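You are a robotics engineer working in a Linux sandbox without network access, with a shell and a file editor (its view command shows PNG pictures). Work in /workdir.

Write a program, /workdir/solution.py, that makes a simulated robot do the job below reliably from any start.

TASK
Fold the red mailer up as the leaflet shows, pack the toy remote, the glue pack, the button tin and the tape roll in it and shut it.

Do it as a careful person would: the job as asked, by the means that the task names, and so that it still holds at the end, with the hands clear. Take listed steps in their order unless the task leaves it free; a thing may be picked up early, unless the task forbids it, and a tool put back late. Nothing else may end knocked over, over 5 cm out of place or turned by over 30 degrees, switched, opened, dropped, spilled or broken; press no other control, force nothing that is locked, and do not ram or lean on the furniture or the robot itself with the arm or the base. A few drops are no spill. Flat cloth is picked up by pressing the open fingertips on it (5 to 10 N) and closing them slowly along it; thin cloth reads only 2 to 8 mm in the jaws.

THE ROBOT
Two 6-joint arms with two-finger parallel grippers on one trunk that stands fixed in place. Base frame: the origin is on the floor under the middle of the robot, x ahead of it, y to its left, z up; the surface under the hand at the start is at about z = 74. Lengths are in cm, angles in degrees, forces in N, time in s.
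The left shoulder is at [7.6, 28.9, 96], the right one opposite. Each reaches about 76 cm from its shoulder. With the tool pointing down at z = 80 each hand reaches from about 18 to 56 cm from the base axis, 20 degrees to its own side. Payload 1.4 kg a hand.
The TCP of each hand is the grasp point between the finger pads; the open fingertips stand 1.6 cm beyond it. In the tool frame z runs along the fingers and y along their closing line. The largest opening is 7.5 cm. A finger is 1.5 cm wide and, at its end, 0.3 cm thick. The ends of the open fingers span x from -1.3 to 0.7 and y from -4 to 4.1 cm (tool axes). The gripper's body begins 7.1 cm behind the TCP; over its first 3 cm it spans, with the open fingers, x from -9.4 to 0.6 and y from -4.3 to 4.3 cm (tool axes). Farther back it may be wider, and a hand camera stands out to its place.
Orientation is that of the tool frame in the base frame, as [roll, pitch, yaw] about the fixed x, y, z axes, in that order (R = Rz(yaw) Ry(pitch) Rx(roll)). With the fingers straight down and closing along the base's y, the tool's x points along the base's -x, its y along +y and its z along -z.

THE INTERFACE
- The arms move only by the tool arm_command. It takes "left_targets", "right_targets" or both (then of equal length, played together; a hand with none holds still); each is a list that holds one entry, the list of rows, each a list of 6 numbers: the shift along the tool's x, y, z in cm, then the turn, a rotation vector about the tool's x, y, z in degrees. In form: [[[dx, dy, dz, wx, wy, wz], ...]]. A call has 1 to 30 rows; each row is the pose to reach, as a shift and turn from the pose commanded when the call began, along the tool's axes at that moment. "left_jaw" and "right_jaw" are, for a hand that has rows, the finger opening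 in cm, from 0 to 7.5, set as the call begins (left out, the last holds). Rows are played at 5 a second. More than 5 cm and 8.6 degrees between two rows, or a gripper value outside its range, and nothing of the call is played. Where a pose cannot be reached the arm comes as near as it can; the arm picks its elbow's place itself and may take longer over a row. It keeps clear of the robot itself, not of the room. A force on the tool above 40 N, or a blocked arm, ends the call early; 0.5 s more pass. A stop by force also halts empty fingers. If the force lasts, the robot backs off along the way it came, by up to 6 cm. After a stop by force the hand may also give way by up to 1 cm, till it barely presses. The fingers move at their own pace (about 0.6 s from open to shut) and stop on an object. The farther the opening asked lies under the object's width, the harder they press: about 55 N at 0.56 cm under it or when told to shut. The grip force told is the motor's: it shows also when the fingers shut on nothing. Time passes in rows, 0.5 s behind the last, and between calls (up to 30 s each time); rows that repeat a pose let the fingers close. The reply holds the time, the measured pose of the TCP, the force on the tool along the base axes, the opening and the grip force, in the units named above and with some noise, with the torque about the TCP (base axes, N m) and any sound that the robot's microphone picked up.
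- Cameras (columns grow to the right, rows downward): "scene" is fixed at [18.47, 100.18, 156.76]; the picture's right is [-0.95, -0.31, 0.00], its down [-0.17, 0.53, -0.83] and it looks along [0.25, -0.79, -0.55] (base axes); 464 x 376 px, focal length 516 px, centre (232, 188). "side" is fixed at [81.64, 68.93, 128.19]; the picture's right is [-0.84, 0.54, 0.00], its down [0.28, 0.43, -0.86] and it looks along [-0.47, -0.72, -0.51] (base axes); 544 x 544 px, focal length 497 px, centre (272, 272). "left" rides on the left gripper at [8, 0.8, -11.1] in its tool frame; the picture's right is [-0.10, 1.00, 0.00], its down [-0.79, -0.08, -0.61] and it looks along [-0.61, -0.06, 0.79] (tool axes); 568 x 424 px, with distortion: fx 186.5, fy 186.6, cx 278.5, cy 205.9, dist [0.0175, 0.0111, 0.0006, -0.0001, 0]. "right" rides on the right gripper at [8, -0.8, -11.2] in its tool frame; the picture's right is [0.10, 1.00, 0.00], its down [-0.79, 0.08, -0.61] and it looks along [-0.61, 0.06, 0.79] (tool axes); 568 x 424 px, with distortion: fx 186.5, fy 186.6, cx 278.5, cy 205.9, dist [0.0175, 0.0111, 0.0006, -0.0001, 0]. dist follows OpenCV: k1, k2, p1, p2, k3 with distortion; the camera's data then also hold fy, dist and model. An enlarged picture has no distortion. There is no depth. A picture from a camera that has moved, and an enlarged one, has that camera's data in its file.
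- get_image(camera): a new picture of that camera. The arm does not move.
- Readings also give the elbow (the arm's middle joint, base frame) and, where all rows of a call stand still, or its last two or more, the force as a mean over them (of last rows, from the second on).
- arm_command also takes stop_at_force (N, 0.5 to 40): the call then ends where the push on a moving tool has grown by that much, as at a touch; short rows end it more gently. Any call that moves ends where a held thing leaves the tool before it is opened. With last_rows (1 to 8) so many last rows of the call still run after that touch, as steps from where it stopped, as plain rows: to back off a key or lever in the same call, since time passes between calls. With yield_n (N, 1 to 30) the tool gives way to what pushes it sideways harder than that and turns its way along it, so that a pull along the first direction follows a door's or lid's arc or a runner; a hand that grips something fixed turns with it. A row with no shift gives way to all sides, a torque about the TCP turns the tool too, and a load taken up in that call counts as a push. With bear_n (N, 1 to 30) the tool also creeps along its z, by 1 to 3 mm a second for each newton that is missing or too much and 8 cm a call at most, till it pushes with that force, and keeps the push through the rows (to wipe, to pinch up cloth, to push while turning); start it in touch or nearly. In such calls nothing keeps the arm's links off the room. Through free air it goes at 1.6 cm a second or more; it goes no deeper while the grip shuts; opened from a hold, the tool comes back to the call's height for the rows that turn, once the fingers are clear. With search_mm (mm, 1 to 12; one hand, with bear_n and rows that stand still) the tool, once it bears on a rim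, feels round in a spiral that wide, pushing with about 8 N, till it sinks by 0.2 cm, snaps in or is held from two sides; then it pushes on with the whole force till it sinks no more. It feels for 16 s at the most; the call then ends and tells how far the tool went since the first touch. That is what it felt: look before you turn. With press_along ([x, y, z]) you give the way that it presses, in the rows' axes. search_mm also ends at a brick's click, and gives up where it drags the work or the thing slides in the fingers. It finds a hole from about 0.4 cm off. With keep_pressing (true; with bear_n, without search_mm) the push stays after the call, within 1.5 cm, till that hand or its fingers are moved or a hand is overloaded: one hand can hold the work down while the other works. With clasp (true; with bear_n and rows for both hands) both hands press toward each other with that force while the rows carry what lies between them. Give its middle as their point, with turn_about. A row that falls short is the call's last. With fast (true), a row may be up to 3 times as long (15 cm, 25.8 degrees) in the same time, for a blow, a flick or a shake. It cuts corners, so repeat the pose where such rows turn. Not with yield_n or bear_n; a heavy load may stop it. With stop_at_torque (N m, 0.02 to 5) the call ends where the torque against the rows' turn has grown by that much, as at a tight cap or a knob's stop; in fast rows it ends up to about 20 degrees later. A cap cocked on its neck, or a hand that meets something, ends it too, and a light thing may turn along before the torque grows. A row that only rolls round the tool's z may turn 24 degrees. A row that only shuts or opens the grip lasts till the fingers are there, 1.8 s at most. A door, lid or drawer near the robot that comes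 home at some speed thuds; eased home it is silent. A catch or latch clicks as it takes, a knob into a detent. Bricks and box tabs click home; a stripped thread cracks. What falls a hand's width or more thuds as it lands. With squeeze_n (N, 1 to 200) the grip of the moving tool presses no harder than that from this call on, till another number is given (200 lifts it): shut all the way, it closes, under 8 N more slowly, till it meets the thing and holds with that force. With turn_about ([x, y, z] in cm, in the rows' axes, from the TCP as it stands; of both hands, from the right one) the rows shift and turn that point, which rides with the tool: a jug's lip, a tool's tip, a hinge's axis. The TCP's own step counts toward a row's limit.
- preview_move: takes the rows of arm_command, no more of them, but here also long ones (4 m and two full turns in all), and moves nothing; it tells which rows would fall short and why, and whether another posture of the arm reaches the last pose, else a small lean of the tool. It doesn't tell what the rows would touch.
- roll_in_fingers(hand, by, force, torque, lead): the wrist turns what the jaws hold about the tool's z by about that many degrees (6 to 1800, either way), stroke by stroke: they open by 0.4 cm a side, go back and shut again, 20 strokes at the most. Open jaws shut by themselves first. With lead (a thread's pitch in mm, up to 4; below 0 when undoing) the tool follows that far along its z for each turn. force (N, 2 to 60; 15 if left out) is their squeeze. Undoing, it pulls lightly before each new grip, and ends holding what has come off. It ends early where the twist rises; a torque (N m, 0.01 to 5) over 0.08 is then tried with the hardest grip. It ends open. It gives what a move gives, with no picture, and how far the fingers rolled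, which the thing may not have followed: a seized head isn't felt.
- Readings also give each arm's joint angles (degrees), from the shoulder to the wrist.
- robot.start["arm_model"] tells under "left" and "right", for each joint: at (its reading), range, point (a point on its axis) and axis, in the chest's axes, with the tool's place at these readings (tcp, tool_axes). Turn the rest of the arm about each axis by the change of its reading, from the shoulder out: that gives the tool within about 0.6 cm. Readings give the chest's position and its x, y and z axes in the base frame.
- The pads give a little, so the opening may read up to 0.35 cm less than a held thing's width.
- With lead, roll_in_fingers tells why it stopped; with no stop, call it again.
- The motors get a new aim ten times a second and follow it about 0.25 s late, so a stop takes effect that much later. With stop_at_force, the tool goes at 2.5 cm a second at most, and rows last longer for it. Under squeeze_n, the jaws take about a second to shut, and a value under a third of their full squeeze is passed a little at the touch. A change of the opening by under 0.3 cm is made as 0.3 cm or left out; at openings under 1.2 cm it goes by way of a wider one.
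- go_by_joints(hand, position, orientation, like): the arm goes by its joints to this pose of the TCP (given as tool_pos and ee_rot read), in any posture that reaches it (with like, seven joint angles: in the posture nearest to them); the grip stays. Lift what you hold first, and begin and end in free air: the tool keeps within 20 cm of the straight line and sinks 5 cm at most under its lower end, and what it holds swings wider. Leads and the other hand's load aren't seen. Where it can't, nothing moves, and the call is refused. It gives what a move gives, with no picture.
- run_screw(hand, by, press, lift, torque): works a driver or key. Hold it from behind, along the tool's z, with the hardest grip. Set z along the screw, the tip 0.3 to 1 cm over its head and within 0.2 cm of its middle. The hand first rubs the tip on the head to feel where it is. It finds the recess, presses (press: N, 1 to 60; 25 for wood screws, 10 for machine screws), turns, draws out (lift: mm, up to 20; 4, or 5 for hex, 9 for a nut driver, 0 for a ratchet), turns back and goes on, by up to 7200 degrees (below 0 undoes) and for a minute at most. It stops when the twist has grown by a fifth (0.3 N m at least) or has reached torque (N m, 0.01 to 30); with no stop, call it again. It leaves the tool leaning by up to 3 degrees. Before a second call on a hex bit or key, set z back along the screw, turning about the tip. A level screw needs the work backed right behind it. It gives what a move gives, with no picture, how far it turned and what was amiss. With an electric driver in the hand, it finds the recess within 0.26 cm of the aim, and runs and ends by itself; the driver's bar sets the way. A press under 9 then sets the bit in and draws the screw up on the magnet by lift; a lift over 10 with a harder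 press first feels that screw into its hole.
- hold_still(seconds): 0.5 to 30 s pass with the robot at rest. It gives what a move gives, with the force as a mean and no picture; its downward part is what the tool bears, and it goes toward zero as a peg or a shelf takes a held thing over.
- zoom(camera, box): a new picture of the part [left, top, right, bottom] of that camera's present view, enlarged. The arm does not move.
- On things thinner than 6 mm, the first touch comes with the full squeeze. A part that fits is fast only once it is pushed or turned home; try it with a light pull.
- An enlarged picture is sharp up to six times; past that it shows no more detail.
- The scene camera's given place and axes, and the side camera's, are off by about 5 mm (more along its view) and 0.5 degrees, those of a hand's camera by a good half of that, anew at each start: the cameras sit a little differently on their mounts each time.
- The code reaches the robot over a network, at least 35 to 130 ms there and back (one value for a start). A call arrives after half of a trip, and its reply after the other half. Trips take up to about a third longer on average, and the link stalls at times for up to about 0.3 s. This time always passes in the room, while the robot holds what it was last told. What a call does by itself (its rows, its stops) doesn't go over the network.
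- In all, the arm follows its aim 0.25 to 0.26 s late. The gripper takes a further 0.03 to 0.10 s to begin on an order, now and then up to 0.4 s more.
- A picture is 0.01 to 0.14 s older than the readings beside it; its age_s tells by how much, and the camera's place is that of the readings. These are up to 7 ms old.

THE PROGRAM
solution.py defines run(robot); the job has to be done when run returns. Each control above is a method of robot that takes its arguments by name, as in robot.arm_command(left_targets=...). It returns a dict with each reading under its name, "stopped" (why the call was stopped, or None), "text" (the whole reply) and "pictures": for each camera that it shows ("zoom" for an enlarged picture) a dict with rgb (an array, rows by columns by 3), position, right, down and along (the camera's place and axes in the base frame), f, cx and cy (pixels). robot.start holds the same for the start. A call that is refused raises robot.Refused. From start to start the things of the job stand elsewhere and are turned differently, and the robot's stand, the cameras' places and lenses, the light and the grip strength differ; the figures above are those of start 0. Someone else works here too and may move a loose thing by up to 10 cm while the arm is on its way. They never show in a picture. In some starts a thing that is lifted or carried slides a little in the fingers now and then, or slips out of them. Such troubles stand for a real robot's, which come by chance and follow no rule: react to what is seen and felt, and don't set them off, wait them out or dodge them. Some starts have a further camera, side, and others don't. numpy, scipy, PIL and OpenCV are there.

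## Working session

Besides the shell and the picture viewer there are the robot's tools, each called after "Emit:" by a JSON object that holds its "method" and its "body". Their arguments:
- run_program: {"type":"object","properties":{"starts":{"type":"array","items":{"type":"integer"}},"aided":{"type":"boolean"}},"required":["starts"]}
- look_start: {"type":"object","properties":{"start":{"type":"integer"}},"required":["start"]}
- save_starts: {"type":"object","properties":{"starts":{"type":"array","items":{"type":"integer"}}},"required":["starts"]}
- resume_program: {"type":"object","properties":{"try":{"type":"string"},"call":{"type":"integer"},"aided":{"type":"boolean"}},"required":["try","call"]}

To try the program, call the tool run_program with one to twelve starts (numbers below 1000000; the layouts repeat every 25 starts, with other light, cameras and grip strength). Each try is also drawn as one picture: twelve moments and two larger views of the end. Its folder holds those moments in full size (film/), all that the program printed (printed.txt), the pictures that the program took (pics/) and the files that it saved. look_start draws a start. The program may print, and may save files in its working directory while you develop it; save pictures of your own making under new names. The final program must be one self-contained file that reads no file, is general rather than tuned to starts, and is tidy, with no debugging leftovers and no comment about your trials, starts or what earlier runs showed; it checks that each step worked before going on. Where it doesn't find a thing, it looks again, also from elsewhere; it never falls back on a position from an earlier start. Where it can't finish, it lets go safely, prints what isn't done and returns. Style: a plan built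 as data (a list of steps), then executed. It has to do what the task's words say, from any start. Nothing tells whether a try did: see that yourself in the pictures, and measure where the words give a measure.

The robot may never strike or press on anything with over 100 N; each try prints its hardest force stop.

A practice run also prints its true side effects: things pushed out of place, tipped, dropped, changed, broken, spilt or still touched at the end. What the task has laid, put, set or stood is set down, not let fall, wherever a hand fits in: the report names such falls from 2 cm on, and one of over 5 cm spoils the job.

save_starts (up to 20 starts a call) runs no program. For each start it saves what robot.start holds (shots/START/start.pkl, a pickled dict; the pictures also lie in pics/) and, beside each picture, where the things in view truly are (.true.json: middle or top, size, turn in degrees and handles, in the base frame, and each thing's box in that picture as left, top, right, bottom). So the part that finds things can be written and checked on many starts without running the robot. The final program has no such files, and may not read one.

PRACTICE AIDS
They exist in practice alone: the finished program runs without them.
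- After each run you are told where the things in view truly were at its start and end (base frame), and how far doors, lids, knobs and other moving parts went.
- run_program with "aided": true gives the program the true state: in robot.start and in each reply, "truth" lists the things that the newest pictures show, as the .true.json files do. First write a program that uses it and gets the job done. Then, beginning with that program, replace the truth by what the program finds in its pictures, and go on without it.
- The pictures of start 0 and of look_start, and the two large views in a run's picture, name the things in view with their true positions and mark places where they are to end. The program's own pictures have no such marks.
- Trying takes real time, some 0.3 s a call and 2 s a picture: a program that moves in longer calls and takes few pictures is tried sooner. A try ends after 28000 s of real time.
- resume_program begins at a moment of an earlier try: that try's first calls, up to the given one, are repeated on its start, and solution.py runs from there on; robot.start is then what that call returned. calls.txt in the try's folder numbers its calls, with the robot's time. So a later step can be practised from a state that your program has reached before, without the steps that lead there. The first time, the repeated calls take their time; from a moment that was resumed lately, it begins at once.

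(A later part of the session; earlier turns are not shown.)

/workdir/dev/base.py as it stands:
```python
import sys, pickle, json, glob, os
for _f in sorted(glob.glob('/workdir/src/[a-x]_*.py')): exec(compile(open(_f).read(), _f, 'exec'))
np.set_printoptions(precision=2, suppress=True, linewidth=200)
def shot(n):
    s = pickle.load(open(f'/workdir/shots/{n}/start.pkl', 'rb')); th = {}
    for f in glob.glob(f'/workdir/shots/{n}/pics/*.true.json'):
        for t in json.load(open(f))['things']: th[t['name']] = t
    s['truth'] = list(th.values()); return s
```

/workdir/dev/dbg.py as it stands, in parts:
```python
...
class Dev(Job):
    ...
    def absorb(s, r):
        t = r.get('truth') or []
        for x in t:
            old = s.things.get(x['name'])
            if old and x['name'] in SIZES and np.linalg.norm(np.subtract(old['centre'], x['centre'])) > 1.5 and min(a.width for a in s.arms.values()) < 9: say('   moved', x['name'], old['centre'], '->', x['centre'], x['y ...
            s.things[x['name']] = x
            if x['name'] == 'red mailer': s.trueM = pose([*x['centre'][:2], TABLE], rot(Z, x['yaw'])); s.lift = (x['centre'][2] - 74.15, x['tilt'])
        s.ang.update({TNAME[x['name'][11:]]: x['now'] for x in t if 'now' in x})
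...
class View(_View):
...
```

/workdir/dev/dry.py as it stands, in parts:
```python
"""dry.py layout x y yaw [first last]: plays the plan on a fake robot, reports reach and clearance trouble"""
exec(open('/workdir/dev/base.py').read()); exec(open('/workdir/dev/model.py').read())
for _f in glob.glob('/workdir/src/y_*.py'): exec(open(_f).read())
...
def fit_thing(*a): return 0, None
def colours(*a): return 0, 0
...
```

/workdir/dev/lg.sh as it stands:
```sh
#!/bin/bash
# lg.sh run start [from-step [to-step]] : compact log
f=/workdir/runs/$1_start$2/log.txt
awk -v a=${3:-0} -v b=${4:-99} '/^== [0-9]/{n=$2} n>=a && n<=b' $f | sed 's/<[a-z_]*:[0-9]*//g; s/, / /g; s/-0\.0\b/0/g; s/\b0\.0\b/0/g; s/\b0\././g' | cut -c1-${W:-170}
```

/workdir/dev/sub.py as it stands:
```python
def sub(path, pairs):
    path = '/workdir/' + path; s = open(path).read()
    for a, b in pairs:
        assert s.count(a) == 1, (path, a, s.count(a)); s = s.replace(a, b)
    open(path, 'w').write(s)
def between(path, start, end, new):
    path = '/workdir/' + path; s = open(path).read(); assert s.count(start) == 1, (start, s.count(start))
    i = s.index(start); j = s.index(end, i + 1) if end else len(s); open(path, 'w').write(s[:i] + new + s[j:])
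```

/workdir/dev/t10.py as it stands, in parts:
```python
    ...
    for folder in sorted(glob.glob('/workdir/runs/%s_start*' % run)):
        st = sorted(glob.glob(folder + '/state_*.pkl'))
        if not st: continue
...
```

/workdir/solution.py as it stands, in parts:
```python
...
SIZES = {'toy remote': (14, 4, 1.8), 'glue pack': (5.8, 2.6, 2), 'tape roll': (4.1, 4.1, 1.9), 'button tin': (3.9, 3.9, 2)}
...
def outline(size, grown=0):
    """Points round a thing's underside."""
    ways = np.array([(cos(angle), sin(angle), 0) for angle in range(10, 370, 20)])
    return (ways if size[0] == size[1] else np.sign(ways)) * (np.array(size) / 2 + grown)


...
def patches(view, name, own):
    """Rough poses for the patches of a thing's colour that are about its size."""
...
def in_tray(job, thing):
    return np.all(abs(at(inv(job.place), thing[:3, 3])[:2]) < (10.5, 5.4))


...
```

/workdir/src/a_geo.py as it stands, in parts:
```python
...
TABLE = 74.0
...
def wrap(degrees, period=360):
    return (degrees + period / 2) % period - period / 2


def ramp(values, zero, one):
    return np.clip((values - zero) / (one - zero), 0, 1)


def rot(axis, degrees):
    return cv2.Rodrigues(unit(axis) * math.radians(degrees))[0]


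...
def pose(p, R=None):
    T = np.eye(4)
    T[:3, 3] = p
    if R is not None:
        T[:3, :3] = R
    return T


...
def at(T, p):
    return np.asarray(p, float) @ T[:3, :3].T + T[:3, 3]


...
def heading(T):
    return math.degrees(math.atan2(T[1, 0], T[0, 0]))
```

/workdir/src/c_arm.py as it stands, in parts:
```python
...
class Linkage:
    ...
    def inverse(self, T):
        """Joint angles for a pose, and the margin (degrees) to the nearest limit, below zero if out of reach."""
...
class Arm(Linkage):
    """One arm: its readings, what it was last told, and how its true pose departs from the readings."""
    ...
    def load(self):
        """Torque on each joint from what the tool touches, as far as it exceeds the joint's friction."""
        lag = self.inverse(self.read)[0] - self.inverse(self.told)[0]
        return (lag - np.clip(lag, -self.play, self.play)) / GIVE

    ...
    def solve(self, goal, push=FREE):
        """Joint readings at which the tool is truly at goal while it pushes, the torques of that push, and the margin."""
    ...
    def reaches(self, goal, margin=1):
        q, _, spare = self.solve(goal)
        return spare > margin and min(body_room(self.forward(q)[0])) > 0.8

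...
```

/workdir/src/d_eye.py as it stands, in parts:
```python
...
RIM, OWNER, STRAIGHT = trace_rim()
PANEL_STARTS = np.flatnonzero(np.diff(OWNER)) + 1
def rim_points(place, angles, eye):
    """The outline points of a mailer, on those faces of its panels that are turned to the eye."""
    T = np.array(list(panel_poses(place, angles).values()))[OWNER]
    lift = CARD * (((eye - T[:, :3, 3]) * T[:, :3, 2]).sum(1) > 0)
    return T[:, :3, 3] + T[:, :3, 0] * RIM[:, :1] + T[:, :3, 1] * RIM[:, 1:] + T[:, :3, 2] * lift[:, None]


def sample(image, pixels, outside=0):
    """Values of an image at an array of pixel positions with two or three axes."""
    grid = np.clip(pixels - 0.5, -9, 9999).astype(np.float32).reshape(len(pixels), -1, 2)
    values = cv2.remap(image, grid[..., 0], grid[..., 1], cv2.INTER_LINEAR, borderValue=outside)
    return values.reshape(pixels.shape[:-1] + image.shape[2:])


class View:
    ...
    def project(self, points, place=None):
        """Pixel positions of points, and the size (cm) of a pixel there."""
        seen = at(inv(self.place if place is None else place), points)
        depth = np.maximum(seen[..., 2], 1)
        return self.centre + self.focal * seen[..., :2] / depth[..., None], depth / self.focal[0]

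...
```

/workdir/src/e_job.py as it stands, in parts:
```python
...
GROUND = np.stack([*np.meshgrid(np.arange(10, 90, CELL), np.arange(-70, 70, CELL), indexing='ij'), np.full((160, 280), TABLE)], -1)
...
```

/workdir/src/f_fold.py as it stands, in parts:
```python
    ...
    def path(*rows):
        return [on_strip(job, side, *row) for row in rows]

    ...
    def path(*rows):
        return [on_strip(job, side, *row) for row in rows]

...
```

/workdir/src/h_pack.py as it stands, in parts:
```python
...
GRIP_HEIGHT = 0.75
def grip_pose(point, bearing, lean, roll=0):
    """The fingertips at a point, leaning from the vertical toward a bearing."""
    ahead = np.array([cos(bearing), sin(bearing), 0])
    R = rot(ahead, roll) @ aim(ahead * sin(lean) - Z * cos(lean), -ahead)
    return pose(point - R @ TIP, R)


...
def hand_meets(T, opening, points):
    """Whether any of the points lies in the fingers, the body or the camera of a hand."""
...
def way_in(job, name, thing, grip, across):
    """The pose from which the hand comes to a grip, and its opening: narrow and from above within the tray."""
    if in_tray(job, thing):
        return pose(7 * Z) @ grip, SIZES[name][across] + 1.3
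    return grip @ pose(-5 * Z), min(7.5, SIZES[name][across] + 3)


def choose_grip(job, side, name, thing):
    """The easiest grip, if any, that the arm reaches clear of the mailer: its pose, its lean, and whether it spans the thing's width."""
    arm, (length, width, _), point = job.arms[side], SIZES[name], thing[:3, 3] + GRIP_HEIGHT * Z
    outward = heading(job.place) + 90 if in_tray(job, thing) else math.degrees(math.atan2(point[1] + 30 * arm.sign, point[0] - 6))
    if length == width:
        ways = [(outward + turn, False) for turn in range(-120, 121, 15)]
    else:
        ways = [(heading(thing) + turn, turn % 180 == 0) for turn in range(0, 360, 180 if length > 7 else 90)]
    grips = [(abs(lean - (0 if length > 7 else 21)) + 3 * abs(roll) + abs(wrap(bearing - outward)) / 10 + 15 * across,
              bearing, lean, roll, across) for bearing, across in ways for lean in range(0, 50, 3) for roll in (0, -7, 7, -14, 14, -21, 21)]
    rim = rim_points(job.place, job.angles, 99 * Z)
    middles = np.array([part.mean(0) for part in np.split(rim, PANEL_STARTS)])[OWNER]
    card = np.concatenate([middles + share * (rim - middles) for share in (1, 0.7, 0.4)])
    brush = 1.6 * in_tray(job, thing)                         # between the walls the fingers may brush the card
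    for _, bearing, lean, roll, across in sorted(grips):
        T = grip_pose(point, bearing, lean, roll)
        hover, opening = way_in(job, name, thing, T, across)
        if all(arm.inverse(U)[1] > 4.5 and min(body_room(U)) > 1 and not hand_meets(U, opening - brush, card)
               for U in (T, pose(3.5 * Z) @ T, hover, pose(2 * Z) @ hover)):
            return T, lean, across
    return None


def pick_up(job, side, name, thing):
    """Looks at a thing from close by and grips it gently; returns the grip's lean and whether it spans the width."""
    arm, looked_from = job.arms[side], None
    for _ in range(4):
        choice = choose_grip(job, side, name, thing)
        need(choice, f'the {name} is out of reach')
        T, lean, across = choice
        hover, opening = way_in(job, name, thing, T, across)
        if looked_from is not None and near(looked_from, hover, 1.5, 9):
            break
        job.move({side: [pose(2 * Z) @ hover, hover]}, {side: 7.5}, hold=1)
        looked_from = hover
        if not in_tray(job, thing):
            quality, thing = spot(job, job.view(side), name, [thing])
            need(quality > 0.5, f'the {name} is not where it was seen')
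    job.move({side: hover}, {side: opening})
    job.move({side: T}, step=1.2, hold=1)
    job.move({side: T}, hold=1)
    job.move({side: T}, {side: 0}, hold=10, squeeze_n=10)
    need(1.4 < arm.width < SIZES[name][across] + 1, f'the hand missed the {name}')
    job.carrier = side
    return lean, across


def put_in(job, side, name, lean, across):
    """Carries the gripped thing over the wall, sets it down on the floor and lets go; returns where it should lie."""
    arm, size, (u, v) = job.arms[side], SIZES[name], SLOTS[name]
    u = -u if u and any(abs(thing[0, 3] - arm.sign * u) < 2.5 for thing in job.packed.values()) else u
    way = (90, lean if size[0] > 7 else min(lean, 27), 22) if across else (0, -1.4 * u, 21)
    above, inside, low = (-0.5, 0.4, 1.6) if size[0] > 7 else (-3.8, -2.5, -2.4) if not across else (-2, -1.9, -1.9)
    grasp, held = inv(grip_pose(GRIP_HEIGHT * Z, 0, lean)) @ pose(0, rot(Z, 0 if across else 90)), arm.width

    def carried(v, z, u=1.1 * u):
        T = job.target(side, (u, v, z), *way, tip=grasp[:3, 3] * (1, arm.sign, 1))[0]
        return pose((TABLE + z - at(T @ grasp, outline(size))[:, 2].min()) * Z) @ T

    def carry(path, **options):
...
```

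View /tmp/o.png

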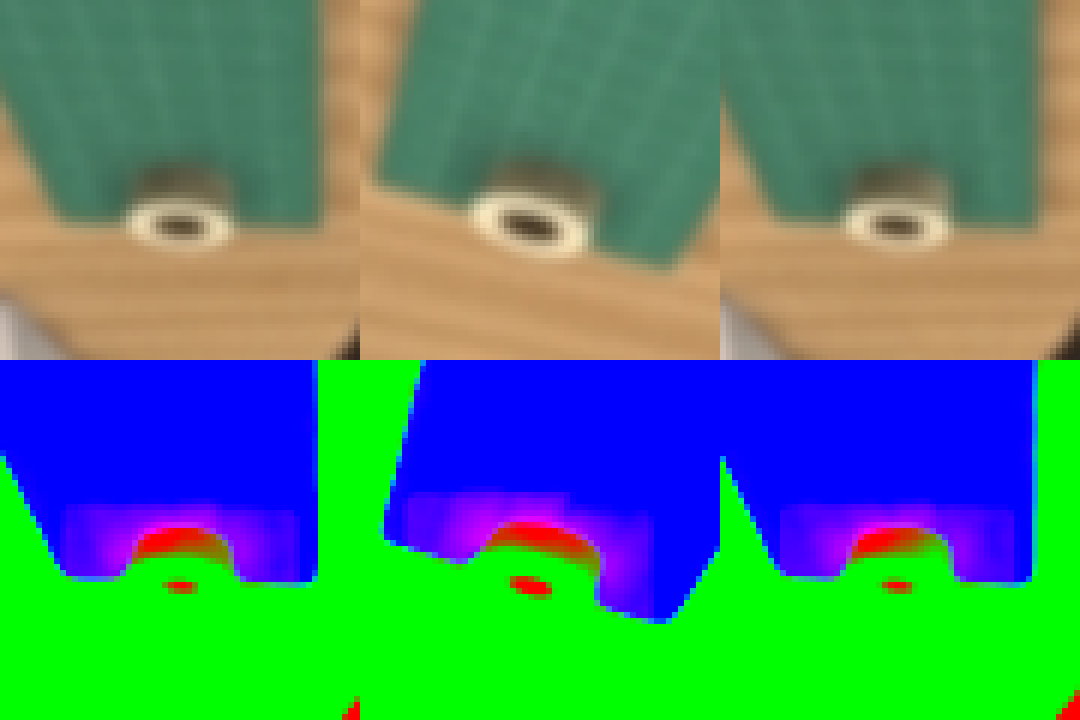

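```bash
cd /workdir; W=190 dev/lg.sh 101 19 18 18 | head -64 | grep -v let_go; grep -h "left the tool" runs/099_*/log.txt runs/100_*/log.txt runs/101_*/log.txt | sed 's/call [0-9]*//' | cut -c1-60 | sort | uniq -c | sort -rn | head
```

```text
== 18 pack the toy remote call 419 t 497
  <422 locate pack:2 t=497> (39.5 .3 -90) ag .94 RT=87 RI=94 d(-.1 -.2 0) | err
  [423 lookouts:3]  |l e[-.1 0 -.1] w0.00 |r e[0 .1 -.1] w0.00
  [426 lookouts:3]  |l e[-.1 0 -.1] w0.00 |r e[-.1 -.1 -.3] w0.00
  spot 428 <genexpr>:0 l q .84 [58.1 26.5 74.8] err [.2 .1 0] 1
  spot 428 <genexpr>:0 r q .36 [88.4 -30.9 74.0] err [30.5 -57.4 -.8] -23
  [429 pack:5]  |r e[0 .1 0] w0.00
  IK pick_up:10 left margin -2 [ 3. 71. 24. 79. 96. 39.]
  [431 pick_up:10] RT=87 RI=94 d(-.1 -.2 0) |l e[.3 .3 .7] w7.49
  spot 432 pick_up:13 l q .75 [55.8 26.4 74.8] err [-2.1 0 0] 1
  IK pick_up:10 left margin -4 [ 2. 72. 24. 84. 92. 39.]
  IK pick_up:10 left margin -1 [ 2. 73. 24. 83. 92. 39.]
  IK pick_up:10 left margin -0 [ 2. 73. 24. 82. 92. 39.]
  IK pick_up:10 left margin -0 [ 2. 74. 24. 82. 92. 39.]
  [434 pick_up:10] RT=87 RI=94 d(-.1 -.2 0) |l e[-.2 .4 -.5] w7.49
  spot 435 pick_up:13 l q .79 [57.5 26.6 74.8] err [-.4 .1 0] 1
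  [437 pick_up:15] RT=87 RI=94 d(-.1 -.2 0) |l e[.2 .9 2.4] w7.00
   moved toy remote [58.0 26.8 75.7] -> [61.3 26.9 75.7] -145.0 0
  [439 pick_up:16] RT=87 RI=94 d(-.1 -.2 0) |l e[.1 0 1.2] w7.00
  [441 pick_up:17] RT=87 RI=94 d(-.1 -.2 0) |l e[.2 0 1.2] w7.00
  [443 pick_up:18] RT=87 RI=94 d(-.1 -.2 0) |l e[-.1 1.0 1.2] w0.00
FAILED 443 Failed('the hand missed the toy remote') 
== recover call 444
  <457 locate recover:12 t=534> (39.5 .4 -90) ag .95 RT=87 RI=94 d(0 -.2 1) | err
== recovered call 457
== 18 pack the toy remote call 458 t 535
  <461 locate pack:2 t=535> (39.5 .4 -90) ag .94 RT=87 RI=94 d(0 -.2 0) | err
  [462 lookouts:3]  |l e[0 -.2 -.1] w0.00 |r e[0 .1 0] w0.00
  [465 lookouts:3]  |l e[-.1 0 -.1] w0.00 |r e[-.1 .1 -.1] w0.00
  spot 467 <genexpr>:0 l q .80 [62.2 27.2 74.8] err [.2 .1 0] 0
  spot 467 <genexpr>:0 r q .30 [87.0 -31.3 74.0] err [24.9 -58.4 -.8] -26
  [468 pack:5]  |r e[0 -.1 0] w0.00
  [470 pick_up:10] RT=87 RI=94 d(0 -.2 0) |l e[.3 .2 1.3] w7.49
  spot 471 pick_up:13 l q .84 [62.5 27.0 74.8] err [.5 -.1 0] 0
  [473 pick_up:15] RT=87 RI=94 d(0 -.2 0) |l e[.1 .3 .5] w7.00
  IK pick_up:16 left margin -0 [  4.  80.  24.  62. 105.  40.]
  IK pick_up:16 left margin -1 [  4.  80.  24.  62. 105.  40.]
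  [475 pick_up:16] RT=87 RI=94 d(0 -.2 0) |l e[.2 0 -.9] w7.00
  IK pick_up:17 left margin -1 [  4.  80.  24.  62. 105.  40.]
  [477 pick_up:17] RT=87 RI=94 d(0 -.2 0) |l e[.1 -.4 -.1] w7.00
  IK pick_up:18 left margin -1 [  4.  80.  24.  62. 105.  40.]
  [479 pick_up:18] RT=87 RI=94 d(0 -.2 0) |l e[0 0 -.4] w3.95
  IK carry:1 left margin -2 [  4.  78.  24.  64. 105.  40.]
  IK carry:1 left margin -4 [  4.  76.  24.  66. 105.  40.]
   moved toy remote [61.8 27.8 75.7] -> [32.9 25.7 80.5] 87.0 24
  [481 carry:1] RT=87 RI=94 d(0 -.2 0) |l e[0 -.1 0] w3.95
   moved toy remote [32.9 25.7 80.5] -> [38.7 -.2 83.5] 87.0 24
  [482 carry:1]  |l e[0 -.1 -.2] w3.95
   moved toy remote [38.7 -.2 83.5] -> [41.6 -.2 76.9] 87.0 24
  [484 carry:1] RT=87 RI=94 d(0 -.2 0) |l e[0 -.2 -.1] w3.95
  [486 carry:1] RT=87 RI=94 d(0 -.2 0) |l e[.1 -.1 -.1] w3.95
  [488 carry:1] RT=87 RI=94 d(0 -.2 0) |l e[.1 0 .1] w3.99 F[.2 1.0 -3.6]
  [490 put_in:29] RT=87 RI=94 d(0 -.2 0) |l e[.2 0 -.2] w4.65
  [491 put_in:30]  |l e[-.2 -.3 -.3] w4.65
  [492 view_of_tray:3]  |l e[.1 -.1 -.1] w5.98
  [494 view_of_tray:5]  |l e[0 0 -.1] w5.98
  spot 494 pack:8 l q .83 [41.9 -1.0 74.3] err [.2 -.3 0] -0
      1   !!  let_go:8<recover:2<recover:1 stopped in row 1 (right h
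      1   !!  carry:1<put_in:20<pack:8 stopped in row 14 (left hand)
```

```bash
cd /workdir; python3 - <<'E'
exec(open('/workdir/dev/base.py').read())
# things that moved before they were picked, and tall things
for run in sorted(glob.glob('runs/099_start*') + glob.glob('runs/100_start*') + glob.glob('runs/101_start*')):
    fs = sorted(glob.glob(run + '/state_18_*.pkl'))
    if not fs: continue
    n = int(run.split('start')[1]); s = {t['name']: t for t in shot(n)['truth']}; d = pickle.load(open(fs[0], 'rb'))['things']
    m = ['%s %.1f' % (k, np.linalg.norm(np.subtract(s[k]['centre'], d[k]['centre']))) for k in SIZES if k in s and k in d and np.linalg.norm(np.subtract(s[k]['centre'], d[k]['centre'])) > .5]
    if m: print(run, m)
for n in range(25):
    print(n, [(t['name'], np.round(t['centre']).tolist(), np.round(t['size']).tolist()) for t in shot(n)['truth'] if not t['name'].startswith('red mailer') and t['name'] not in SIZES and 'mat' not in t['name']])
E
```

```text
runs/099_start17 ['glue pack 1.4', 'button tin 1.3']
runs/100_start0 ['toy remote 2.6', 'tape roll 1.3']
runs/101_start17 ['glue pack 1.3', 'button tin 1.2']
0 []
1 []
2 []
3 [('goods board', [40.0, -34.0, 74.0], [12.0, 26.0, 1.0])]
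4 []
5 []
6 []
7 []
8 []
9 []
10 [('goods board', [48.0, -35.0, 74.0], [12.0, 26.0, 1.0])]
11 [('goods board', [57.0, -38.0, 74.0], [12.0, 26.0, 1.0])]
12 []
13 []
14 []
15 []
16 [('goods board', [39.0, -50.0, 74.0], [12.0, 26.0, 1.0])]
17 []
18 []
19 [('goods board', [61.0, 29.0, 74.0], [12.0, 26.0, 1.0])]
20 []
21 [('goods board', [55.0, -34.0, 74.0], [12.0, 26.0, 1.0])]
22 []
23 [('goods board', [56.0, 33.0, 74.0], [12.0, 26.0, 1.0])]
24 [('goods board', [48.0, -44.0, 74.0], [12.0, 26.0, 1.0])]
```

```bash
cd /workdir; cat /tmp/t7.py; cat dev/sub.py; cp -r src src_old_101; python3 - <<'E'
exec(open('/workdir/dev/base.py').read())
a = Arm(shot(0), 'left'); print(a.range.T, abs(a.links))
# error of the hand at grips against elbow angle
import re
rows = []
for run in sorted(glob.glob('runs/099_start*') + glob.glob('runs/100_start*') + glob.glob('runs/101_start*')):
    if not os.path.exists(run + '/lags.pkl'): continue
    L = pickle.load(open(run + '/lags.pkl', 'rb')); by = {l['left']['call']: l for l in L}
    for line in open(run + '/log.txt'):
        m = re.match(r'  \[(\d+) pick_up:\d+.*\|(.) e\[(.*?)\] w(.*)', line)
        if m and int(m[1]) - 1 in by and float(m[4].split()[0]) > 5:
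            l = by[int(m[1]) - 1]['left' if m[2] == 'l' else 'right']; rows.append((l['plan'][2], np.linalg.norm(eval(m[3]))))
rows = np.array(rows)
for lo in range(20, 100, 5):
    r = rows[(rows[:, 0] >= lo) & (rows[:, 0] < lo + 5), 1]
    if len(r): print(lo, len(r), np.percentile(r, [50, 90, 100]))
E
```

```text
exec(open('/workdir/dev/base.py').read())
import time
d = pickle.load(open(glob.glob('/workdir/runs/100_start4/state_20_*.pkl')[0], 'rb'))
class J: pass
job = J(); job.__dict__.update(d); job.arms = {}
for k, a in d['arms'].items(): job.arms[k] = Arm.__new__(Arm); job.arms[k].__dict__.update(a)
for name, spots in (('button tin', [(5.7, -3, 0), (6.8, -2, 0), (7.7, -3, 0), (3, -3, 0), (5, 0.5, 0), (5, 2.5, 0)]), ('glue pack', [(0, -3.6, 0), (2, -2, 30), (1, -1, 90), (4, -2.5, 60)]), ('toy remote', [(0, -0.5, 0), (0, 0.5, 15), (2.5, 2.5, 0), (0, -2, 5), (-2.5, 1, -10)])):
    for u, v, yaw in spots:
        for side in ('right', 'left'):
            thing = job.place @ pose([u * job.arms[side].sign, v, CARD], rot(Z, yaw)); t = time.time(); c = choose_grip(job, side, name, thing)
            print(name, side[0], (u, v, yaw), lies_well(job, name, thing), c and ((job.place[:3, :3].T @ c[0][:3, 2]).round(2).tolist(), (job.place[:3, :3].T @ c[0][:3, 1]).round(2).tolist(), c[1:]), '%.1fs' % (time.time() - t))
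def sub(path, pairs):
    path = '/workdir/' + path; s = open(path).read()
    for a, b in pairs:
        assert s.count(a) == 1, (path, a, s.count(a)); s = s.replace(a, b)
    open(path, 'w').write(s)
def between(path, start, end, new):
    path = '/workdir/' + path; s = open(path).read(); assert s.count(start) == 1, (start, s.count(start))
    i = s.index(start); j = s.index(end, i + 1) if end else len(s); open(path, 'w').write(s[:i] + new + s[j:])
[[-148.  -88.    2.  -88.    2. -118.]
 [ 173.  118.  175.   88.  178.  118.]] [26.4  25.23  7.4 ]
20 3 [0.67 0.87 0.92]
25 3 [0.22 0.7  0.82]
30 11 [0.22 0.59 2.57]
35 14 [0.87 1.21 1.35]
40 31 [0.28 0.62 0.98]
45 38 [0.28 0.81 1.22]
50 29 [0.32 0.79 1.16]
55 28 [0.22 0.42 0.55]
60 26 [0.26 0.47 0.73]
65 25 [0.24 0.49 0.71]
70 17 [0.22 0.35 0.37]
75 16 [0.17 0.37 5.88]
80 19 [0.22 0.31 0.42]
85 25 [0.14 0.28 0.6 ]
90 12 [0.21 0.42 0.52]
95 15 [0.17 0.31 0.51]
```

```bash
cd /workdir; cat > /tmp/g1.py <<'E'
exec(open('/workdir/dev/base.py').read())
import time
d = pickle.load(open(glob.glob('/workdir/runs/101_start19/state_18_*.pkl')[0], 'rb'))
class J: pass
job = J(); job.__dict__.update(d); job.arms = {}
for k, a in d['arms'].items(): job.arms[k] = Arm.__new__(Arm); job.arms[k].__dict__.update(a)
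tt = 0
for n in range(25):
    s = {t['name']: t for t in shot(n)['truth']}; out = []
    for name in SIZES:
        t = s[name]; thing = pose(np.array(t['centre']) - Z * SIZES[name][2] / 2, rot(Z, t.get('yaw') or 0)); side = 'left' if thing[1, 3] > 0 else 'right'
        t0 = time.time(); c = choose_grip(job, side, name, thing); tt = max(tt, time.time() - t0)
        if not c: out.append('NONE'); continue
        T = c[0]; out.append('%s l%2d r%2.0f%s e%3.0f/%3.0f' % (name.split()[0][:4], c[1], abs(math.degrees(math.asin(T[2, 1]))), 'A' if c[2] else ' ', job.arms[side].solve(T)[0][2], job.arms[side].solve(pose(3.5 * Z) @ T)[0][2]))
    print('%2d' % n, ' | '.join(out))
print(tt)
E
python3 /tmp/g1.py
```

```text
 0 toy l 0 r 0A e 89/ 87 | glue l30 r 0  e 47/ 43 | tape l21 r 0  e 84/ 82 | butt l21 r 0  e 72/ 70
 1 toy l 0 r 0A e 34/ 26 | glue l21 r 0  e 84/ 82 | tape l21 r 0  e 24/ 24 | butt l21 r 0  e116/114
 2 toy l 9 r 0A e 35/ 28 | glue l21 r 0  e101/ 99 | tape l21 r 0  e114/111 | butt l21 r 0  e130/128
 3 toy l27 r 0A e 24/ 24 | glue l21 r 0  e114/112 | tape l21 r 0  e 75/ 73 | butt l21 r 0  e143/140
 4 toy l12 r 0A e 24/ 24 | glue l21 r 0  e 59/ 56 | tape l33 r 0  e 24/ 24 | butt l42 r 0  e 46/ 44
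 5 toy l12 r 0A e 24/ 24 | glue l21 r 0  e123/121 | tape l21 r 0  e108/106 | butt l21 r 0  e131/128
 6 toy l 0 r 0A e 35/ 28 | glue l21 r 0  e 61/ 58 | tape l21 r 0  e125/123 | butt l21 r 0  e104/102
 7 toy l15 r 0A e 29/ 24 | glue l21 r 0  e 70/ 68 | tape l42 r 0  e 24/ 24 | butt l36 r 0  e 45/ 43
 8 toy l 6 r 0A e 30/ 24 | glue l21 r 0  e 81/ 79 | tape l21 r 0  e111/108 | butt l21 r 0  e107/105
 9 toy l 0 r 0A e 72/ 70 | glue l21 r 0  e 99/ 97 | tape l21 r 0  e139/136 | butt l21 r 0  e130/127
10 toy l 3 r 0A e 37/ 31 | glue l21 r 0  e 92/ 89 | tape l21 r 0  e118/116 | butt l21 r 0  e104/102
11 toy l 0 r14A e 30/ 24 | glue l24 r 0  e 46/ 42 | tape l21 r 0  e 24/ 24 | butt l21 r 0  e 92/ 90
12 toy l 0 r 0A e 48/ 44 | glue l21 r 0  e 84/ 82 | tape l21 r 0  e 86/ 84 | butt l21 r 0  e 57/ 53
13 toy l 0 r 0A e108/106 | glue l21 r 0  e 60/ 57 | tape l21 r 0  e128/126 | butt l21 r 0  e 87/ 85
14 toy l 0 r 0A e 49/ 45 | glue l21 r 0  e 71/ 68 | tape l21 r 0  e 80/ 77 | butt l21 r 0  e 50/ 46
15 toy l 0 r 0A e 75/ 72 | glue l21 r 0  e114/111 | tape l21 r 0  e 82/ 80 | butt l21 r 0  e 79/ 76
16 toy l 0 r 0A e 79/ 76 | glue l21 r 0  e128/126 | tape l21 r 0  e 75/ 73 | butt l21 r 0  e102/100
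17 toy l 0 r 0A e 37/ 32 | glue l21 r 0  e101/ 99 | tape l30 r 0  e 35/ 29 | butt l21 r 0  e115/112
18 toy l15 r 0A e 34/ 26 | glue l21 r 0  e100/ 97 | tape l21 r 0  e105/103 | butt l21 r 0  e115/113
19 toy l12 r 0A e 30/ 24 | glue l42 r 0A e 47/ 45 | tape l36 r 0  e 29/ 24 | butt l33 r 0  e 45/ 42
20 toy l 9 r 0A e 35/ 28 | glue l21 r 0  e 75/ 73 | tape l21 r 0  e115/112 | butt l21 r 0  e104/102
21 toy l 0 r 0A e 79/ 77 | glue l21 r 0  e 63/ 60 | tape l21 r 0  e110/108 | butt l21 r 0  e 95/ 93
22 toy l15 r 0A e 24/ 24 | glue l42 r 0  e 49/ 47 | tape l21 r 0  e104/102 | butt l21 r 0  e 64/ 61
23 toy l 0 r 0A e 34/ 28 | glue l21 r 0  e 71/ 68 | tape l27 r 0  e 29/ 24 | butt l21 r 0  e107/104
24 toy l 0 r14A e 24/ 24 | glue l21 r 0  e 81/ 79 | tape l21 r 0  e 44/ 40 | butt l21 r 0  e113/111
0.025508642196655273
```

```bash
cd /workdir; python3 - <<'E'
exec(open('/workdir/dev/sub.py').read())
between('src/h_pack.py', "def choose_grip(", "def pick_up(", '''def choose_grip(job, side, name, thing):
    """The easiest grip, if any, that the arm reaches clear of the mailer: its pose, its lean, and whether it spans the thing's width."""
    arm, (length, width, _), point = job.arms[side], SIZES[name], thing[:3, 3] + GRIP_HEIGHT * Z
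    outward = math.degrees(math.atan2(point[1] + 30 * arm.sign, point[0] - 6))
    if in_tray(job, thing):
        outward = heading(job.place) + 90 + 10 * arm.sign
    if length == width:
        ways = [(outward + turn, False) for turn in range(-120, 121, 15)]
    else:
        ways = [(heading(thing) + turn, turn % 180 == 0) for turn in range(0, 360, 180 if length > 7 else 90)]
    grips = [((lean + 3 * max(0, lean - 27) if length > 7 else abs(lean - 21)) + 3 * abs(roll) + abs(wrap(bearing - outward)) / 10 + 15 * across,
              bearing, lean, roll, across) for bearing, across in ways for lean in range(0, 50, 3) for roll in (0, -7, 7, -14, 14, -21, 21)]
    rim = rim_points(job.place, job.angles, 99 * Z)
    middles = np.array([part.mean(0) for part in np.split(rim, PANEL_STARTS)])[OWNER]
    card = np.concatenate([middles + share * (rim - middles) for share in (1, 0.7, 0.4)])
    brush = 1.6 * in_tray(job, thing)                         # between the walls the fingers may brush the card
    lowest, choice = np.inf, None
    for cost, bearing, lean, roll, across in sorted(grips):
        if cost > lowest:
            break
        T = grip_pose(point, bearing, lean, roll)
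        hover, opening = way_in(job, name, thing, T, across)
        if all(not hand_meets(U, opening - brush, card) and arm.reaches(U, 2) for U in (T, pose(3.5 * Z) @ T, hover, pose(2 * Z) @ hover)):
            cost += max(0, 55 - arm.solve(T)[0][2])           # a nearly straight arm is inexact
            if cost < lowest:
                lowest, choice = cost, (T, lean, across)
    return choice


''')
sub('src/h_pack.py', [("way = (90, lean if size[0] > 7 else min(lean, 27), 22)", "way = (90, min(lean, 27), 22)")])
E
python3 /tmp/g1.py; python3 /tmp/t7.py
```

```text
 0 toy l 0 r 0A e 89/ 87 | glue l33 r 0  e 53/ 50 | tape l21 r 0  e 84/ 82 | butt l21 r 0  e 72/ 70
 1 toy l 9 r 0A e 55/ 52 | glue l21 r 0  e 84/ 82 | tape l30 r 0  e 59/ 56 | butt l21 r 0  e116/114
 2 toy l15 r 0A e 56/ 53 | glue l21 r 0  e101/ 99 | tape l21 r 0  e114/111 | butt l21 r 0  e130/128
 3 toy l27 r 7A e 50/ 47 | glue l21 r 0  e114/112 | tape l21 r 0  e 75/ 73 | butt l21 r 0  e143/140
 4 toy l24 r 0A e 55/ 51 | glue l21 r 0  e 59/ 56 | tape l42 r 0  e 58/ 56 | butt l45 r 0  e 54/ 53
 5 toy l21 r 0A e 58/ 55 | glue l21 r 0  e123/121 | tape l21 r 0  e108/106 | butt l21 r 0  e131/128
 6 toy l 6 r 0A e 56/ 52 | glue l21 r 0  e 61/ 58 | tape l21 r 0  e125/123 | butt l21 r 0  e104/102
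 7 toy l21 r 0A e 53/ 50 | glue l21 r 0  e 70/ 68 | tape l48 r 0  e 45/ 44 | butt l39 r 0  e 54/ 52
 8 toy l15 r 0A e 59/ 56 | glue l21 r 0  e 81/ 79 | tape l21 r 0  e111/108 | butt l21 r 0  e107/105
 9 toy l 0 r 0A e 72/ 70 | glue l21 r 0  e 99/ 97 | tape l21 r 0  e139/136 | butt l21 r 0  e130/127
10 toy l 9 r 0A e 56/ 53 | glue l21 r 0  e 92/ 89 | tape l21 r 0  e118/116 | butt l21 r 0  e104/102
11 toy l 0 r14A e 44/ 40 | glue l27 r 0  e 55/ 52 | tape l30 r 0  e 59/ 57 | butt l21 r 0  e 92/ 90
12 toy l 0 r 0A e 60/ 57 | glue l21 r 0  e 84/ 82 | tape l21 r 0  e 86/ 84 | butt l21 r 0  e 57/ 53
13 toy l 0 r 0A e108/106 | glue l21 r 0  e 60/ 57 | tape l21 r 0  e128/126 | butt l21 r 0  e 87/ 85
14 toy l 0 r 0A e 58/ 55 | glue l21 r 0  e 71/ 68 | tape l21 r 0  e 80/ 77 | butt l24 r 0  e 58/ 55
15 toy l 0 r 0A e 75/ 72 | glue l21 r 0  e114/111 | tape l21 r 0  e 82/ 80 | butt l21 r 0  e 79/ 76
16 toy l 0 r 0A e 79/ 76 | glue l21 r 0  e128/126 | tape l21 r 0  e 75/ 73 | butt l21 r 0  e102/100
17 toy l 0 r 7A e 59/ 56 | glue l21 r 0  e101/ 99 | tape l36 r 0  e 55/ 53 | butt l21 r 0  e115/112
18 toy l21 r 0A e 55/ 52 | glue l21 r 0  e100/ 97 | tape l21 r 0  e105/103 | butt l21 r 0  e115/113
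19 toy l21 r 0A e 56/ 53 | glue l45 r 0A e 54/ 53 | tape l45 r 0  e 59/ 58 | butt l36 r 0  e 54/ 52
20 toy l15 r 0A e 56/ 53 | glue l21 r 0  e 75/ 73 | tape l21 r 0  e115/112 | butt l21 r 0  e104/102
21 toy l 0 r 0A e 79/ 77 | glue l21 r 0  e 63/ 60 | tape l21 r 0  e110/108 | butt l21 r 0  e 95/ 93
22 toy l24 r 0A e 59/ 56 | glue l45 r 0  e 56/ 54 | tape l21 r 0  e104/102 | butt l21 r 0  e 64/ 61
23 toy l 6 r 0A e 55/ 52 | glue l21 r 0  e 71/ 68 | tape l33 r 0  e 53/ 51 | butt l21 r 0  e107/104
24 toy l 0 r14A e 48/ 45 | glue l21 r 0  e 81/ 79 | tape l24 r 0  e 54/ 51 | butt l21 r 0  e113/111
0.6274027824401855
button tin r (5.7, -3, 0) False ([0.02, 0.26, -0.97], [-1.0, 0.09, -0.0], (15, False)) 0.0s
button tin l (5.7, -3, 0) False ([-0.02, 0.26, -0.97], [-1.0, -0.09, 0.0], (15, False)) 0.0s
button tin r (6.8, -2, 0) False ([0.14, 0.35, -0.93], [-0.99, 0.09, -0.12], (21, False)) 0.0s
button tin l (6.8, -2, 0) False ([-0.14, 0.35, -0.93], [-0.99, -0.09, 0.12], (21, False)) 0.0s
button tin r (7.7, -3, 0) False ([0.26, 0.29, -0.92], [-0.97, 0.08, -0.24], (18, False)) 0.2s
button tin l (7.7, -3, 0) False ([-0.26, 0.29, -0.92], [-0.97, -0.08, 0.24], (18, False)) 0.1s
button tin r (3, -3, 0) False ([0.02, 0.26, -0.97], [-1.0, 0.09, -0.0], (15, False)) 0.0s
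button tin l (3, -3, 0) False ([-0.02, 0.26, -0.97], [-1.0, -0.09, 0.0], (15, False)) 0.0s
button tin r (5, 0.5, 0) False ([0.05, 0.54, -0.84], [-1.0, 0.09, -0.0], (33, False)) 0.0s
button tin l (5, 0.5, 0) False ([-0.05, 0.54, -0.84], [-1.0, -0.09, 0.0], (33, False)) 0.0s
button tin r (5, 2.5, 0) False ([0.06, 0.7, -0.71], [-1.0, 0.09, -0.0], (45, False)) 0.1s
button tin l (5, 2.5, 0) False ([-0.06, 0.7, -0.71], [-1.0, -0.09, -0.0], (45, False)) 0.1s
glue pack r (0, -3.6, 0) False ([0.0, 0.16, -0.99], [-1.0, 0.0, 0.0], (9, False)) 0.0s
glue pack l (0, -3.6, 0) False ([0.0, 0.16, -0.99], [-1.0, 0.0, 0.0], (9, False)) 0.0s
glue pack r (2, -2, 30) False None 0.1s
glue pack l (2, -2, 30) False None 0.1s
glue pack r (1, -1, 90) False ([0.0, 0.41, -0.91], [-1.0, 0.0, -0.0], (24, True)) 0.0s
glue pack l (1, -1, 90) False ([0.0, 0.41, -0.91], [-1.0, 0.0, -0.0], (24, True)) 0.0s
glue pack r (4, -2.5, 60) False None 0.1s
glue pack l (4, -2.5, 60) False None 0.1s
toy remote r (0, -0.5, 0) False ([0.0, 0.12, -0.99], [-0.0, -0.99, -0.12], (0, True)) 0.0s
toy remote l (0, -0.5, 0) False ([0.0, 0.12, -0.99], [0.0, 0.99, 0.12], (0, True)) 0.0s
toy remote r (0, 0.5, 15) False ([-0.03, 0.12, -0.99], [0.26, -0.96, -0.12], (0, True)) 0.0s
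toy remote l (0, 0.5, 15) False ([0.24, 0.3, -0.92], [-0.25, 0.94, 0.24], (18, True)) 0.0s
toy remote r (2.5, 2.5, 0) False ([0.0, 0.36, -0.93], [-0.0, -0.93, -0.36], (0, True)) 0.0s
toy remote l (2.5, 2.5, 0) False ([0.0, 0.36, -0.93], [0.0, 0.93, 0.36], (0, True)) 0.0s
toy remote r (0, -2, 5) False None 0.0s
toy remote l (0, -2, 5) False None 0.0s
toy remote r (-2.5, 1, -10) False ([-0.26, 0.28, -0.92], [-0.17, -0.96, -0.24], (18, True)) 0.0s
toy remote l (-2.5, 1, -10) False ([0.04, 0.24, -0.97], [0.17, 0.96, 0.24], (0, True)) 0.0s
```

```bash
cd /workdir; cat > /tmp/cov.py <<'E'
exec(open('/workdir/dev/base.py').read())
import itertools
d = pickle.load(open('/workdir/runs/101_start7/g497l.pkl', 'rb')); v = View(*d['views'][0]); arm = Arm(shot(7), 'left')
free = cv2.erode(((v.colour.max(2) > 70) | (np.arange(424)[:, None] < 170) & (v.colour.sum(2) > 0)).astype(np.uint8), np.ones((5, 5))).astype(np.float32)
P = np.array([(x, y, TABLE + 1.7) for x in range(28, 80, 2) for y in range(14, 62, 2)], float)
def seen(x, y, z, bearing, lean):
    T = grip_pose((x, y, TABLE + z), bearing, lean); place = T @ arm.mount
    ok = np.ones(len(P), bool)
    for o in ((2.5, 0, 0), (-2.5, 0, 0), (0, 2.5, 0), (0, -2.5, 0)): ok &= sample(free, v.project(P + o, place)[0]) > .9
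    ray = P - place[:3, 3]; dist = np.linalg.norm(ray, axis=1)
    px = v.project(P, place)[0]; area = np.abs(np.cross(v.project(P + X, place)[0] - px, v.project(P + Y, place)[0] - px))
    return ok * area, arm.inverse(T)
cur = [(40, 30, 18, 0, 10), (44, 44, 18, 0, 32), (36, 44, 18, 30, 12), (42, 30, 22, -5, 42)]
print('area at the missed roll', [seen(*c)[0][np.argmin(np.linalg.norm(P[:, :2] - (72, 30), axis=1))].round(1) for c in cur])
def show(cs):
    A = np.array([seen(*c)[0] for c in cs]); print(cs, [(round(seen(*c)[1][0][2]), round(seen(*c)[1][1])) for c in cs], [(A[:i + 1].max(0) > 20).mean().round(2) for i in range(len(cs))])
    for r in (A > 20).sum(0).reshape(26, 24)[::-1][::2]: print(''.join(map(str, r[::-1])))
show(cur)
for new in eval(sys.argv[1]): show(new)
E
python3 /tmp/cov.py "[[(40,30,18,0,10),(56,44,15,0,25),(40,46,18,25,10),(58,28,15,0,30)], [(42,30,18,0,10),(54,46,16,5,22),(58,27,15,-5,30),(38,46,18,25,10)]]" 2>/dev/null
```

```text
area at the missed roll [np.float64(0.0), np.float64(7.2), np.float64(9.7), np.float64(7.7)]
[(40, 30, 18, 0, 10), (44, 44, 18, 0, 32), (36, 44, 18, 30, 12), (42, 30, 22, -5, 42)] [(97, 30), (107, 55), (101, 33), (123, 52)] [np.float64(0.38), np.float64(0.46), np.float64(0.56), np.float64(0.6)]
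000000000000000000000000
000000000000000000000000
000000000000000000000000
000000000000000000000000
111100000000000000001111
222222222211111121111111
332222333333443333333333
222212334444444434444443
222333333333333444444432
222222222223333333332111
122222222222222222111111
111111111122221111111111
111111111100000000000000
[(40, 30, 18, 0, 10), (56, 44, 15, 0, 25), (40, 46, 18, 25, 10), (58, 28, 15, 0, 30)] [(97, 30), (63, 33), (86, 27), (74, 49)] [np.float64(0.38), np.float64(0.67), np.float64(0.72), np.float64(0.78)]
000000000000000000000000
000000000000000000000000
222222111111111111111111
222222222222222222222223
112222222222222222333333
111111222222333333333333
221111233333332222222111
122211222222222212222211
222222222222222222222111
222222222222222222221111
122222222222222111111111
111111111111111111111111
111100000000000000000000
[(42, 30, 18, 0, 10), (54, 46, 16, 5, 22), (58, 27, 15, -5, 30), (38, 46, 18, 25, 10)] [(91, 28), (60, 30), (74, 49), (91, 28)] [np.float64(0.38), np.float64(0.61), np.float64(0.72), np.float64(0.8)]
000000000000000000000000
111111111100000000000000
111111111111111111111110
112222222222222222222222
111122222222222222223333
221111111122222333333332
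222212222233333323344333
122222333333333322222221
222222222222222222222211
222222222222222222222111
111222222222222222111111
111111111111100000001111
111111100000000000000000
```

```bash
cd /workdir; cat > /tmp/t11.py <<'E'
exec(open('/workdir/dev/base.py').read())
from multiprocessing import Pool
class J: pass
def one(folder):
    out = []
    st = sorted(glob.glob(folder + '/state_*.pkl'))
    if not st: return out
    job = J(); job.room = pickle.load(open(st[-1], 'rb'))['room']
    if job.room is None: return out
    for f in sorted(glob.glob(folder + '/g*.pkl')):
        d = pickle.load(open(f, 'rb')); job.place = d['place']; name = d['name']
        if not d['views'] or name not in d['things']: continue
        view = View(*d['views'][0]); t = d['things'][name]
        true = d['gauge'] @ pose(np.array(t['centre']) - Z * SIZES[name][2] / 2, rot(Z, t['yaw']))
        own, border, mat = colours(job, view, name)[:3]
        logs = np.log(view.colour + 10); tints = np.stack([logs[..., 0] - logs[..., 1], logs[..., 2] - logs[..., 1], logs.max(2)], 2)
        table = sample(tints, view.project(GROUND[job.room > 1.5][::3, None])[0])[:, 0]
        wood = table[(abs(table[:, 0] - 0.27) < 0.25) & (abs(table[:, 1] + 0.45) < 0.3) & (table[:, 2] > 4.3)]
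        red, blue, light = np.moveaxis(tints - (np.median(wood, 0) if len(wood) > 30 else (0.2, -0.3, 5.2)), 2, 0)
        grey = (ramp(red, -0.4, -0.3) * ramp(blue, 0.1, 0.2) * (1 - view.card)).astype(np.float32)
        for g in patches(view, name, own):
            q, T = fit_thing(view, name, g, own, border)
            if q > .4:
                px = view.project(at(T, outline(SIZES[name], 1.3)))[0]
                out.append((f.split('runs/')[1], name, len(d['guesses']), bool(in_tray(job, true)), q, np.linalg.norm((T - true)[:2, 3]), sample(grey, px).mean(), sample(mat, px).mean(), T[:2, 3].round()))
    return out
R = sum(Pool(8).map(one, sorted(glob.glob('/workdir/runs/099_start*') + glob.glob('/workdir/runs/10[01]_start*'))), [])
pickle.dump(R, open('/tmp/R.pkl', 'wb'))
for r in R:
    if r[5] > 3.5: print(*r[:4], 'q %.2f e %.1f grey %.2f mat %.2f' % r[4:8], r[8])
for name in SIZES:
    for tray in (False, True):
        g = [r[6] for r in R if r[1] == name and r[3] == tray and r[5] < 3.5]; print(name, tray, len(g), np.percentile(g, [50, 90, 99, 100]))
E
nproc; time python3 /tmp/t11.py
```

```text
2
099_start12/g381l.pkl toy remote 0 False q 0.61 e 32.3 grey 0.50 mat 0.00 [76.  8.]
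099_start16/g398l.pkl toy remote 1 False q 0.41 e 74.0 grey 0.36 mat 0.11 [ 40. -44.]
099_start16/g398l.pkl toy remote 1 False q 0.54 e 68.2 grey 0.15 mat 0.13 [ 34. -37.]
099_start17/g491r.pkl tape roll 0 False q 0.43 e 49.5 grey 0.63 mat 0.06 [39.  6.]
099_start17/g517l.pkl tape roll 1 True q 0.58 e 20.1 grey 0.50 mat 0.00 [23. -6.]
099_start18/g409l.pkl toy remote 1 True q 0.50 e 14.7 grey 0.50 mat 0.00 [26.  7.]
099_start18/g479r.pkl tape roll 0 False q 0.44 e 34.0 grey 0.74 mat 0.00 [38.  6.]
099_start18/g502l.pkl tape roll 1 True q 0.49 e 51.7 grey 0.99 mat 0.00 [ 54. -39.]
100_start0/g458r.pkl glue pack 1 True q 0.40 e 12.5 grey 0.27 mat 0.00 [36.  7.]
100_start0/g520l.pkl tape roll 1 True q 0.42 e 12.4 grey 0.46 mat 0.00 [25.  1.]
100_start5/g513l.pkl tape roll 1 True q 0.53 e 20.0 grey 0.50 mat 0.00 [24. -4.]
100_start6/g505l.pkl tape roll 1 True q 0.54 e 28.1 grey 1.00 mat 0.00 [ 20. -14.]
101_start10/g390r.pkl glue pack 1 False q 0.42 e 21.7 grey 0.15 mat 0.00 [44. -7.]
101_start10/g481l.pkl tape roll 1 True q 0.42 e 8.7 grey 1.00 mat 0.00 [31.  6.]
101_start12/g515l.pkl tape roll 1 True q 0.46 e 17.8 grey 0.56 mat 0.00 [18.  0.]
101_start17/g526l.pkl tape roll 1 True q 0.63 e 20.1 grey 0.50 mat 0.00 [23. -5.]
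101_start20/g521l.pkl tape roll 1 True q 0.42 e 32.0 grey 0.13 mat 0.00 [ 40. -26.]
101_start22/g460r.pkl glue pack 0 False q 0.41 e 55.2 grey 0.02 mat 0.00 [39. 13.]
101_start22/g561l.pkl tape roll 1 True q 0.42 e 50.3 grey 0.97 mat 0.00 [ 57. -40.]
101_start22/g561l.pkl tape roll 1 True q 0.50 e 28.1 grey 1.00 mat 0.00 [ 21. -17.]
101_start7/g494l.pkl tape roll 0 False q 0.66 e 40.6 grey 0.33 mat 0.00 [33. 41.]
101_start7/g500r.pkl tape roll 0 False q 0.67 e 89.9 grey 0.64 mat 0.00 [ 32. -50.]
101_start7/g504r.pkl tape roll 1 False q 0.57 e 88.4 grey 0.45 mat 0.00 [ 29. -47.]
101_start7/g527l.pkl tape roll 0 False q 0.62 e 40.7 grey 0.33 mat 0.00 [33. 41.]
101_start7/g533r.pkl tape roll 0 False q 0.60 e 93.7 grey 0.63 mat 0.00 [ 32. -54.]
101_start7/g533r.pkl tape roll 0 False q 0.71 e 89.9 grey 0.65 mat 0.00 [ 32. -50.]
101_start7/g537r.pkl tape roll 1 False q 0.58 e 88.5 grey 0.44 mat 0.00 [ 29. -47.]
101_start7/g560l.pkl tape roll 0 False q 0.64 e 40.7 grey 0.33 mat 0.00 [33. 41.]
101_start7/g566r.pkl tape roll 0 False q 0.67 e 89.8 grey 0.67 mat 0.00 [ 32. -50.]
101_start7/g570r.pkl tape roll 1 False q 0.61 e 88.4 grey 0.43 mat 0.00 [ 29. -47.]
101_start7/g599r.pkl tape roll 0 False q 0.67 e 89.9 grey 0.67 mat 0.00 [ 31. -50.]
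101_start7/g603r.pkl tape roll 1 False q 0.58 e 88.3 grey 0.39 mat 0.00 [ 29. -47.]
101_start8/g381l.pkl toy remote 0 False q 0.47 e 7.3 grey 0.00 mat 1.00 [48. 37.]
toy remote False 54 [0.   0.08 0.22 0.22]
toy remote True 26 [0.   0.   0.17 0.22]
glue pack False 150 [0.   0.17 0.44 0.5 ]
glue pack True 50 [0.28 0.5  0.5  0.5 ]
tape roll False 56 [0.06 0.13 0.17 0.17]
tape roll True 45 [0.17 0.22 0.22 0.23]
button tin False 51 [0.04 0.11 0.32 0.41]
button tin True 39 [0.17 0.22 0.48 0.5 ]
real	0m28.938s
user	0m50.733s
sys	0m2.144s
```

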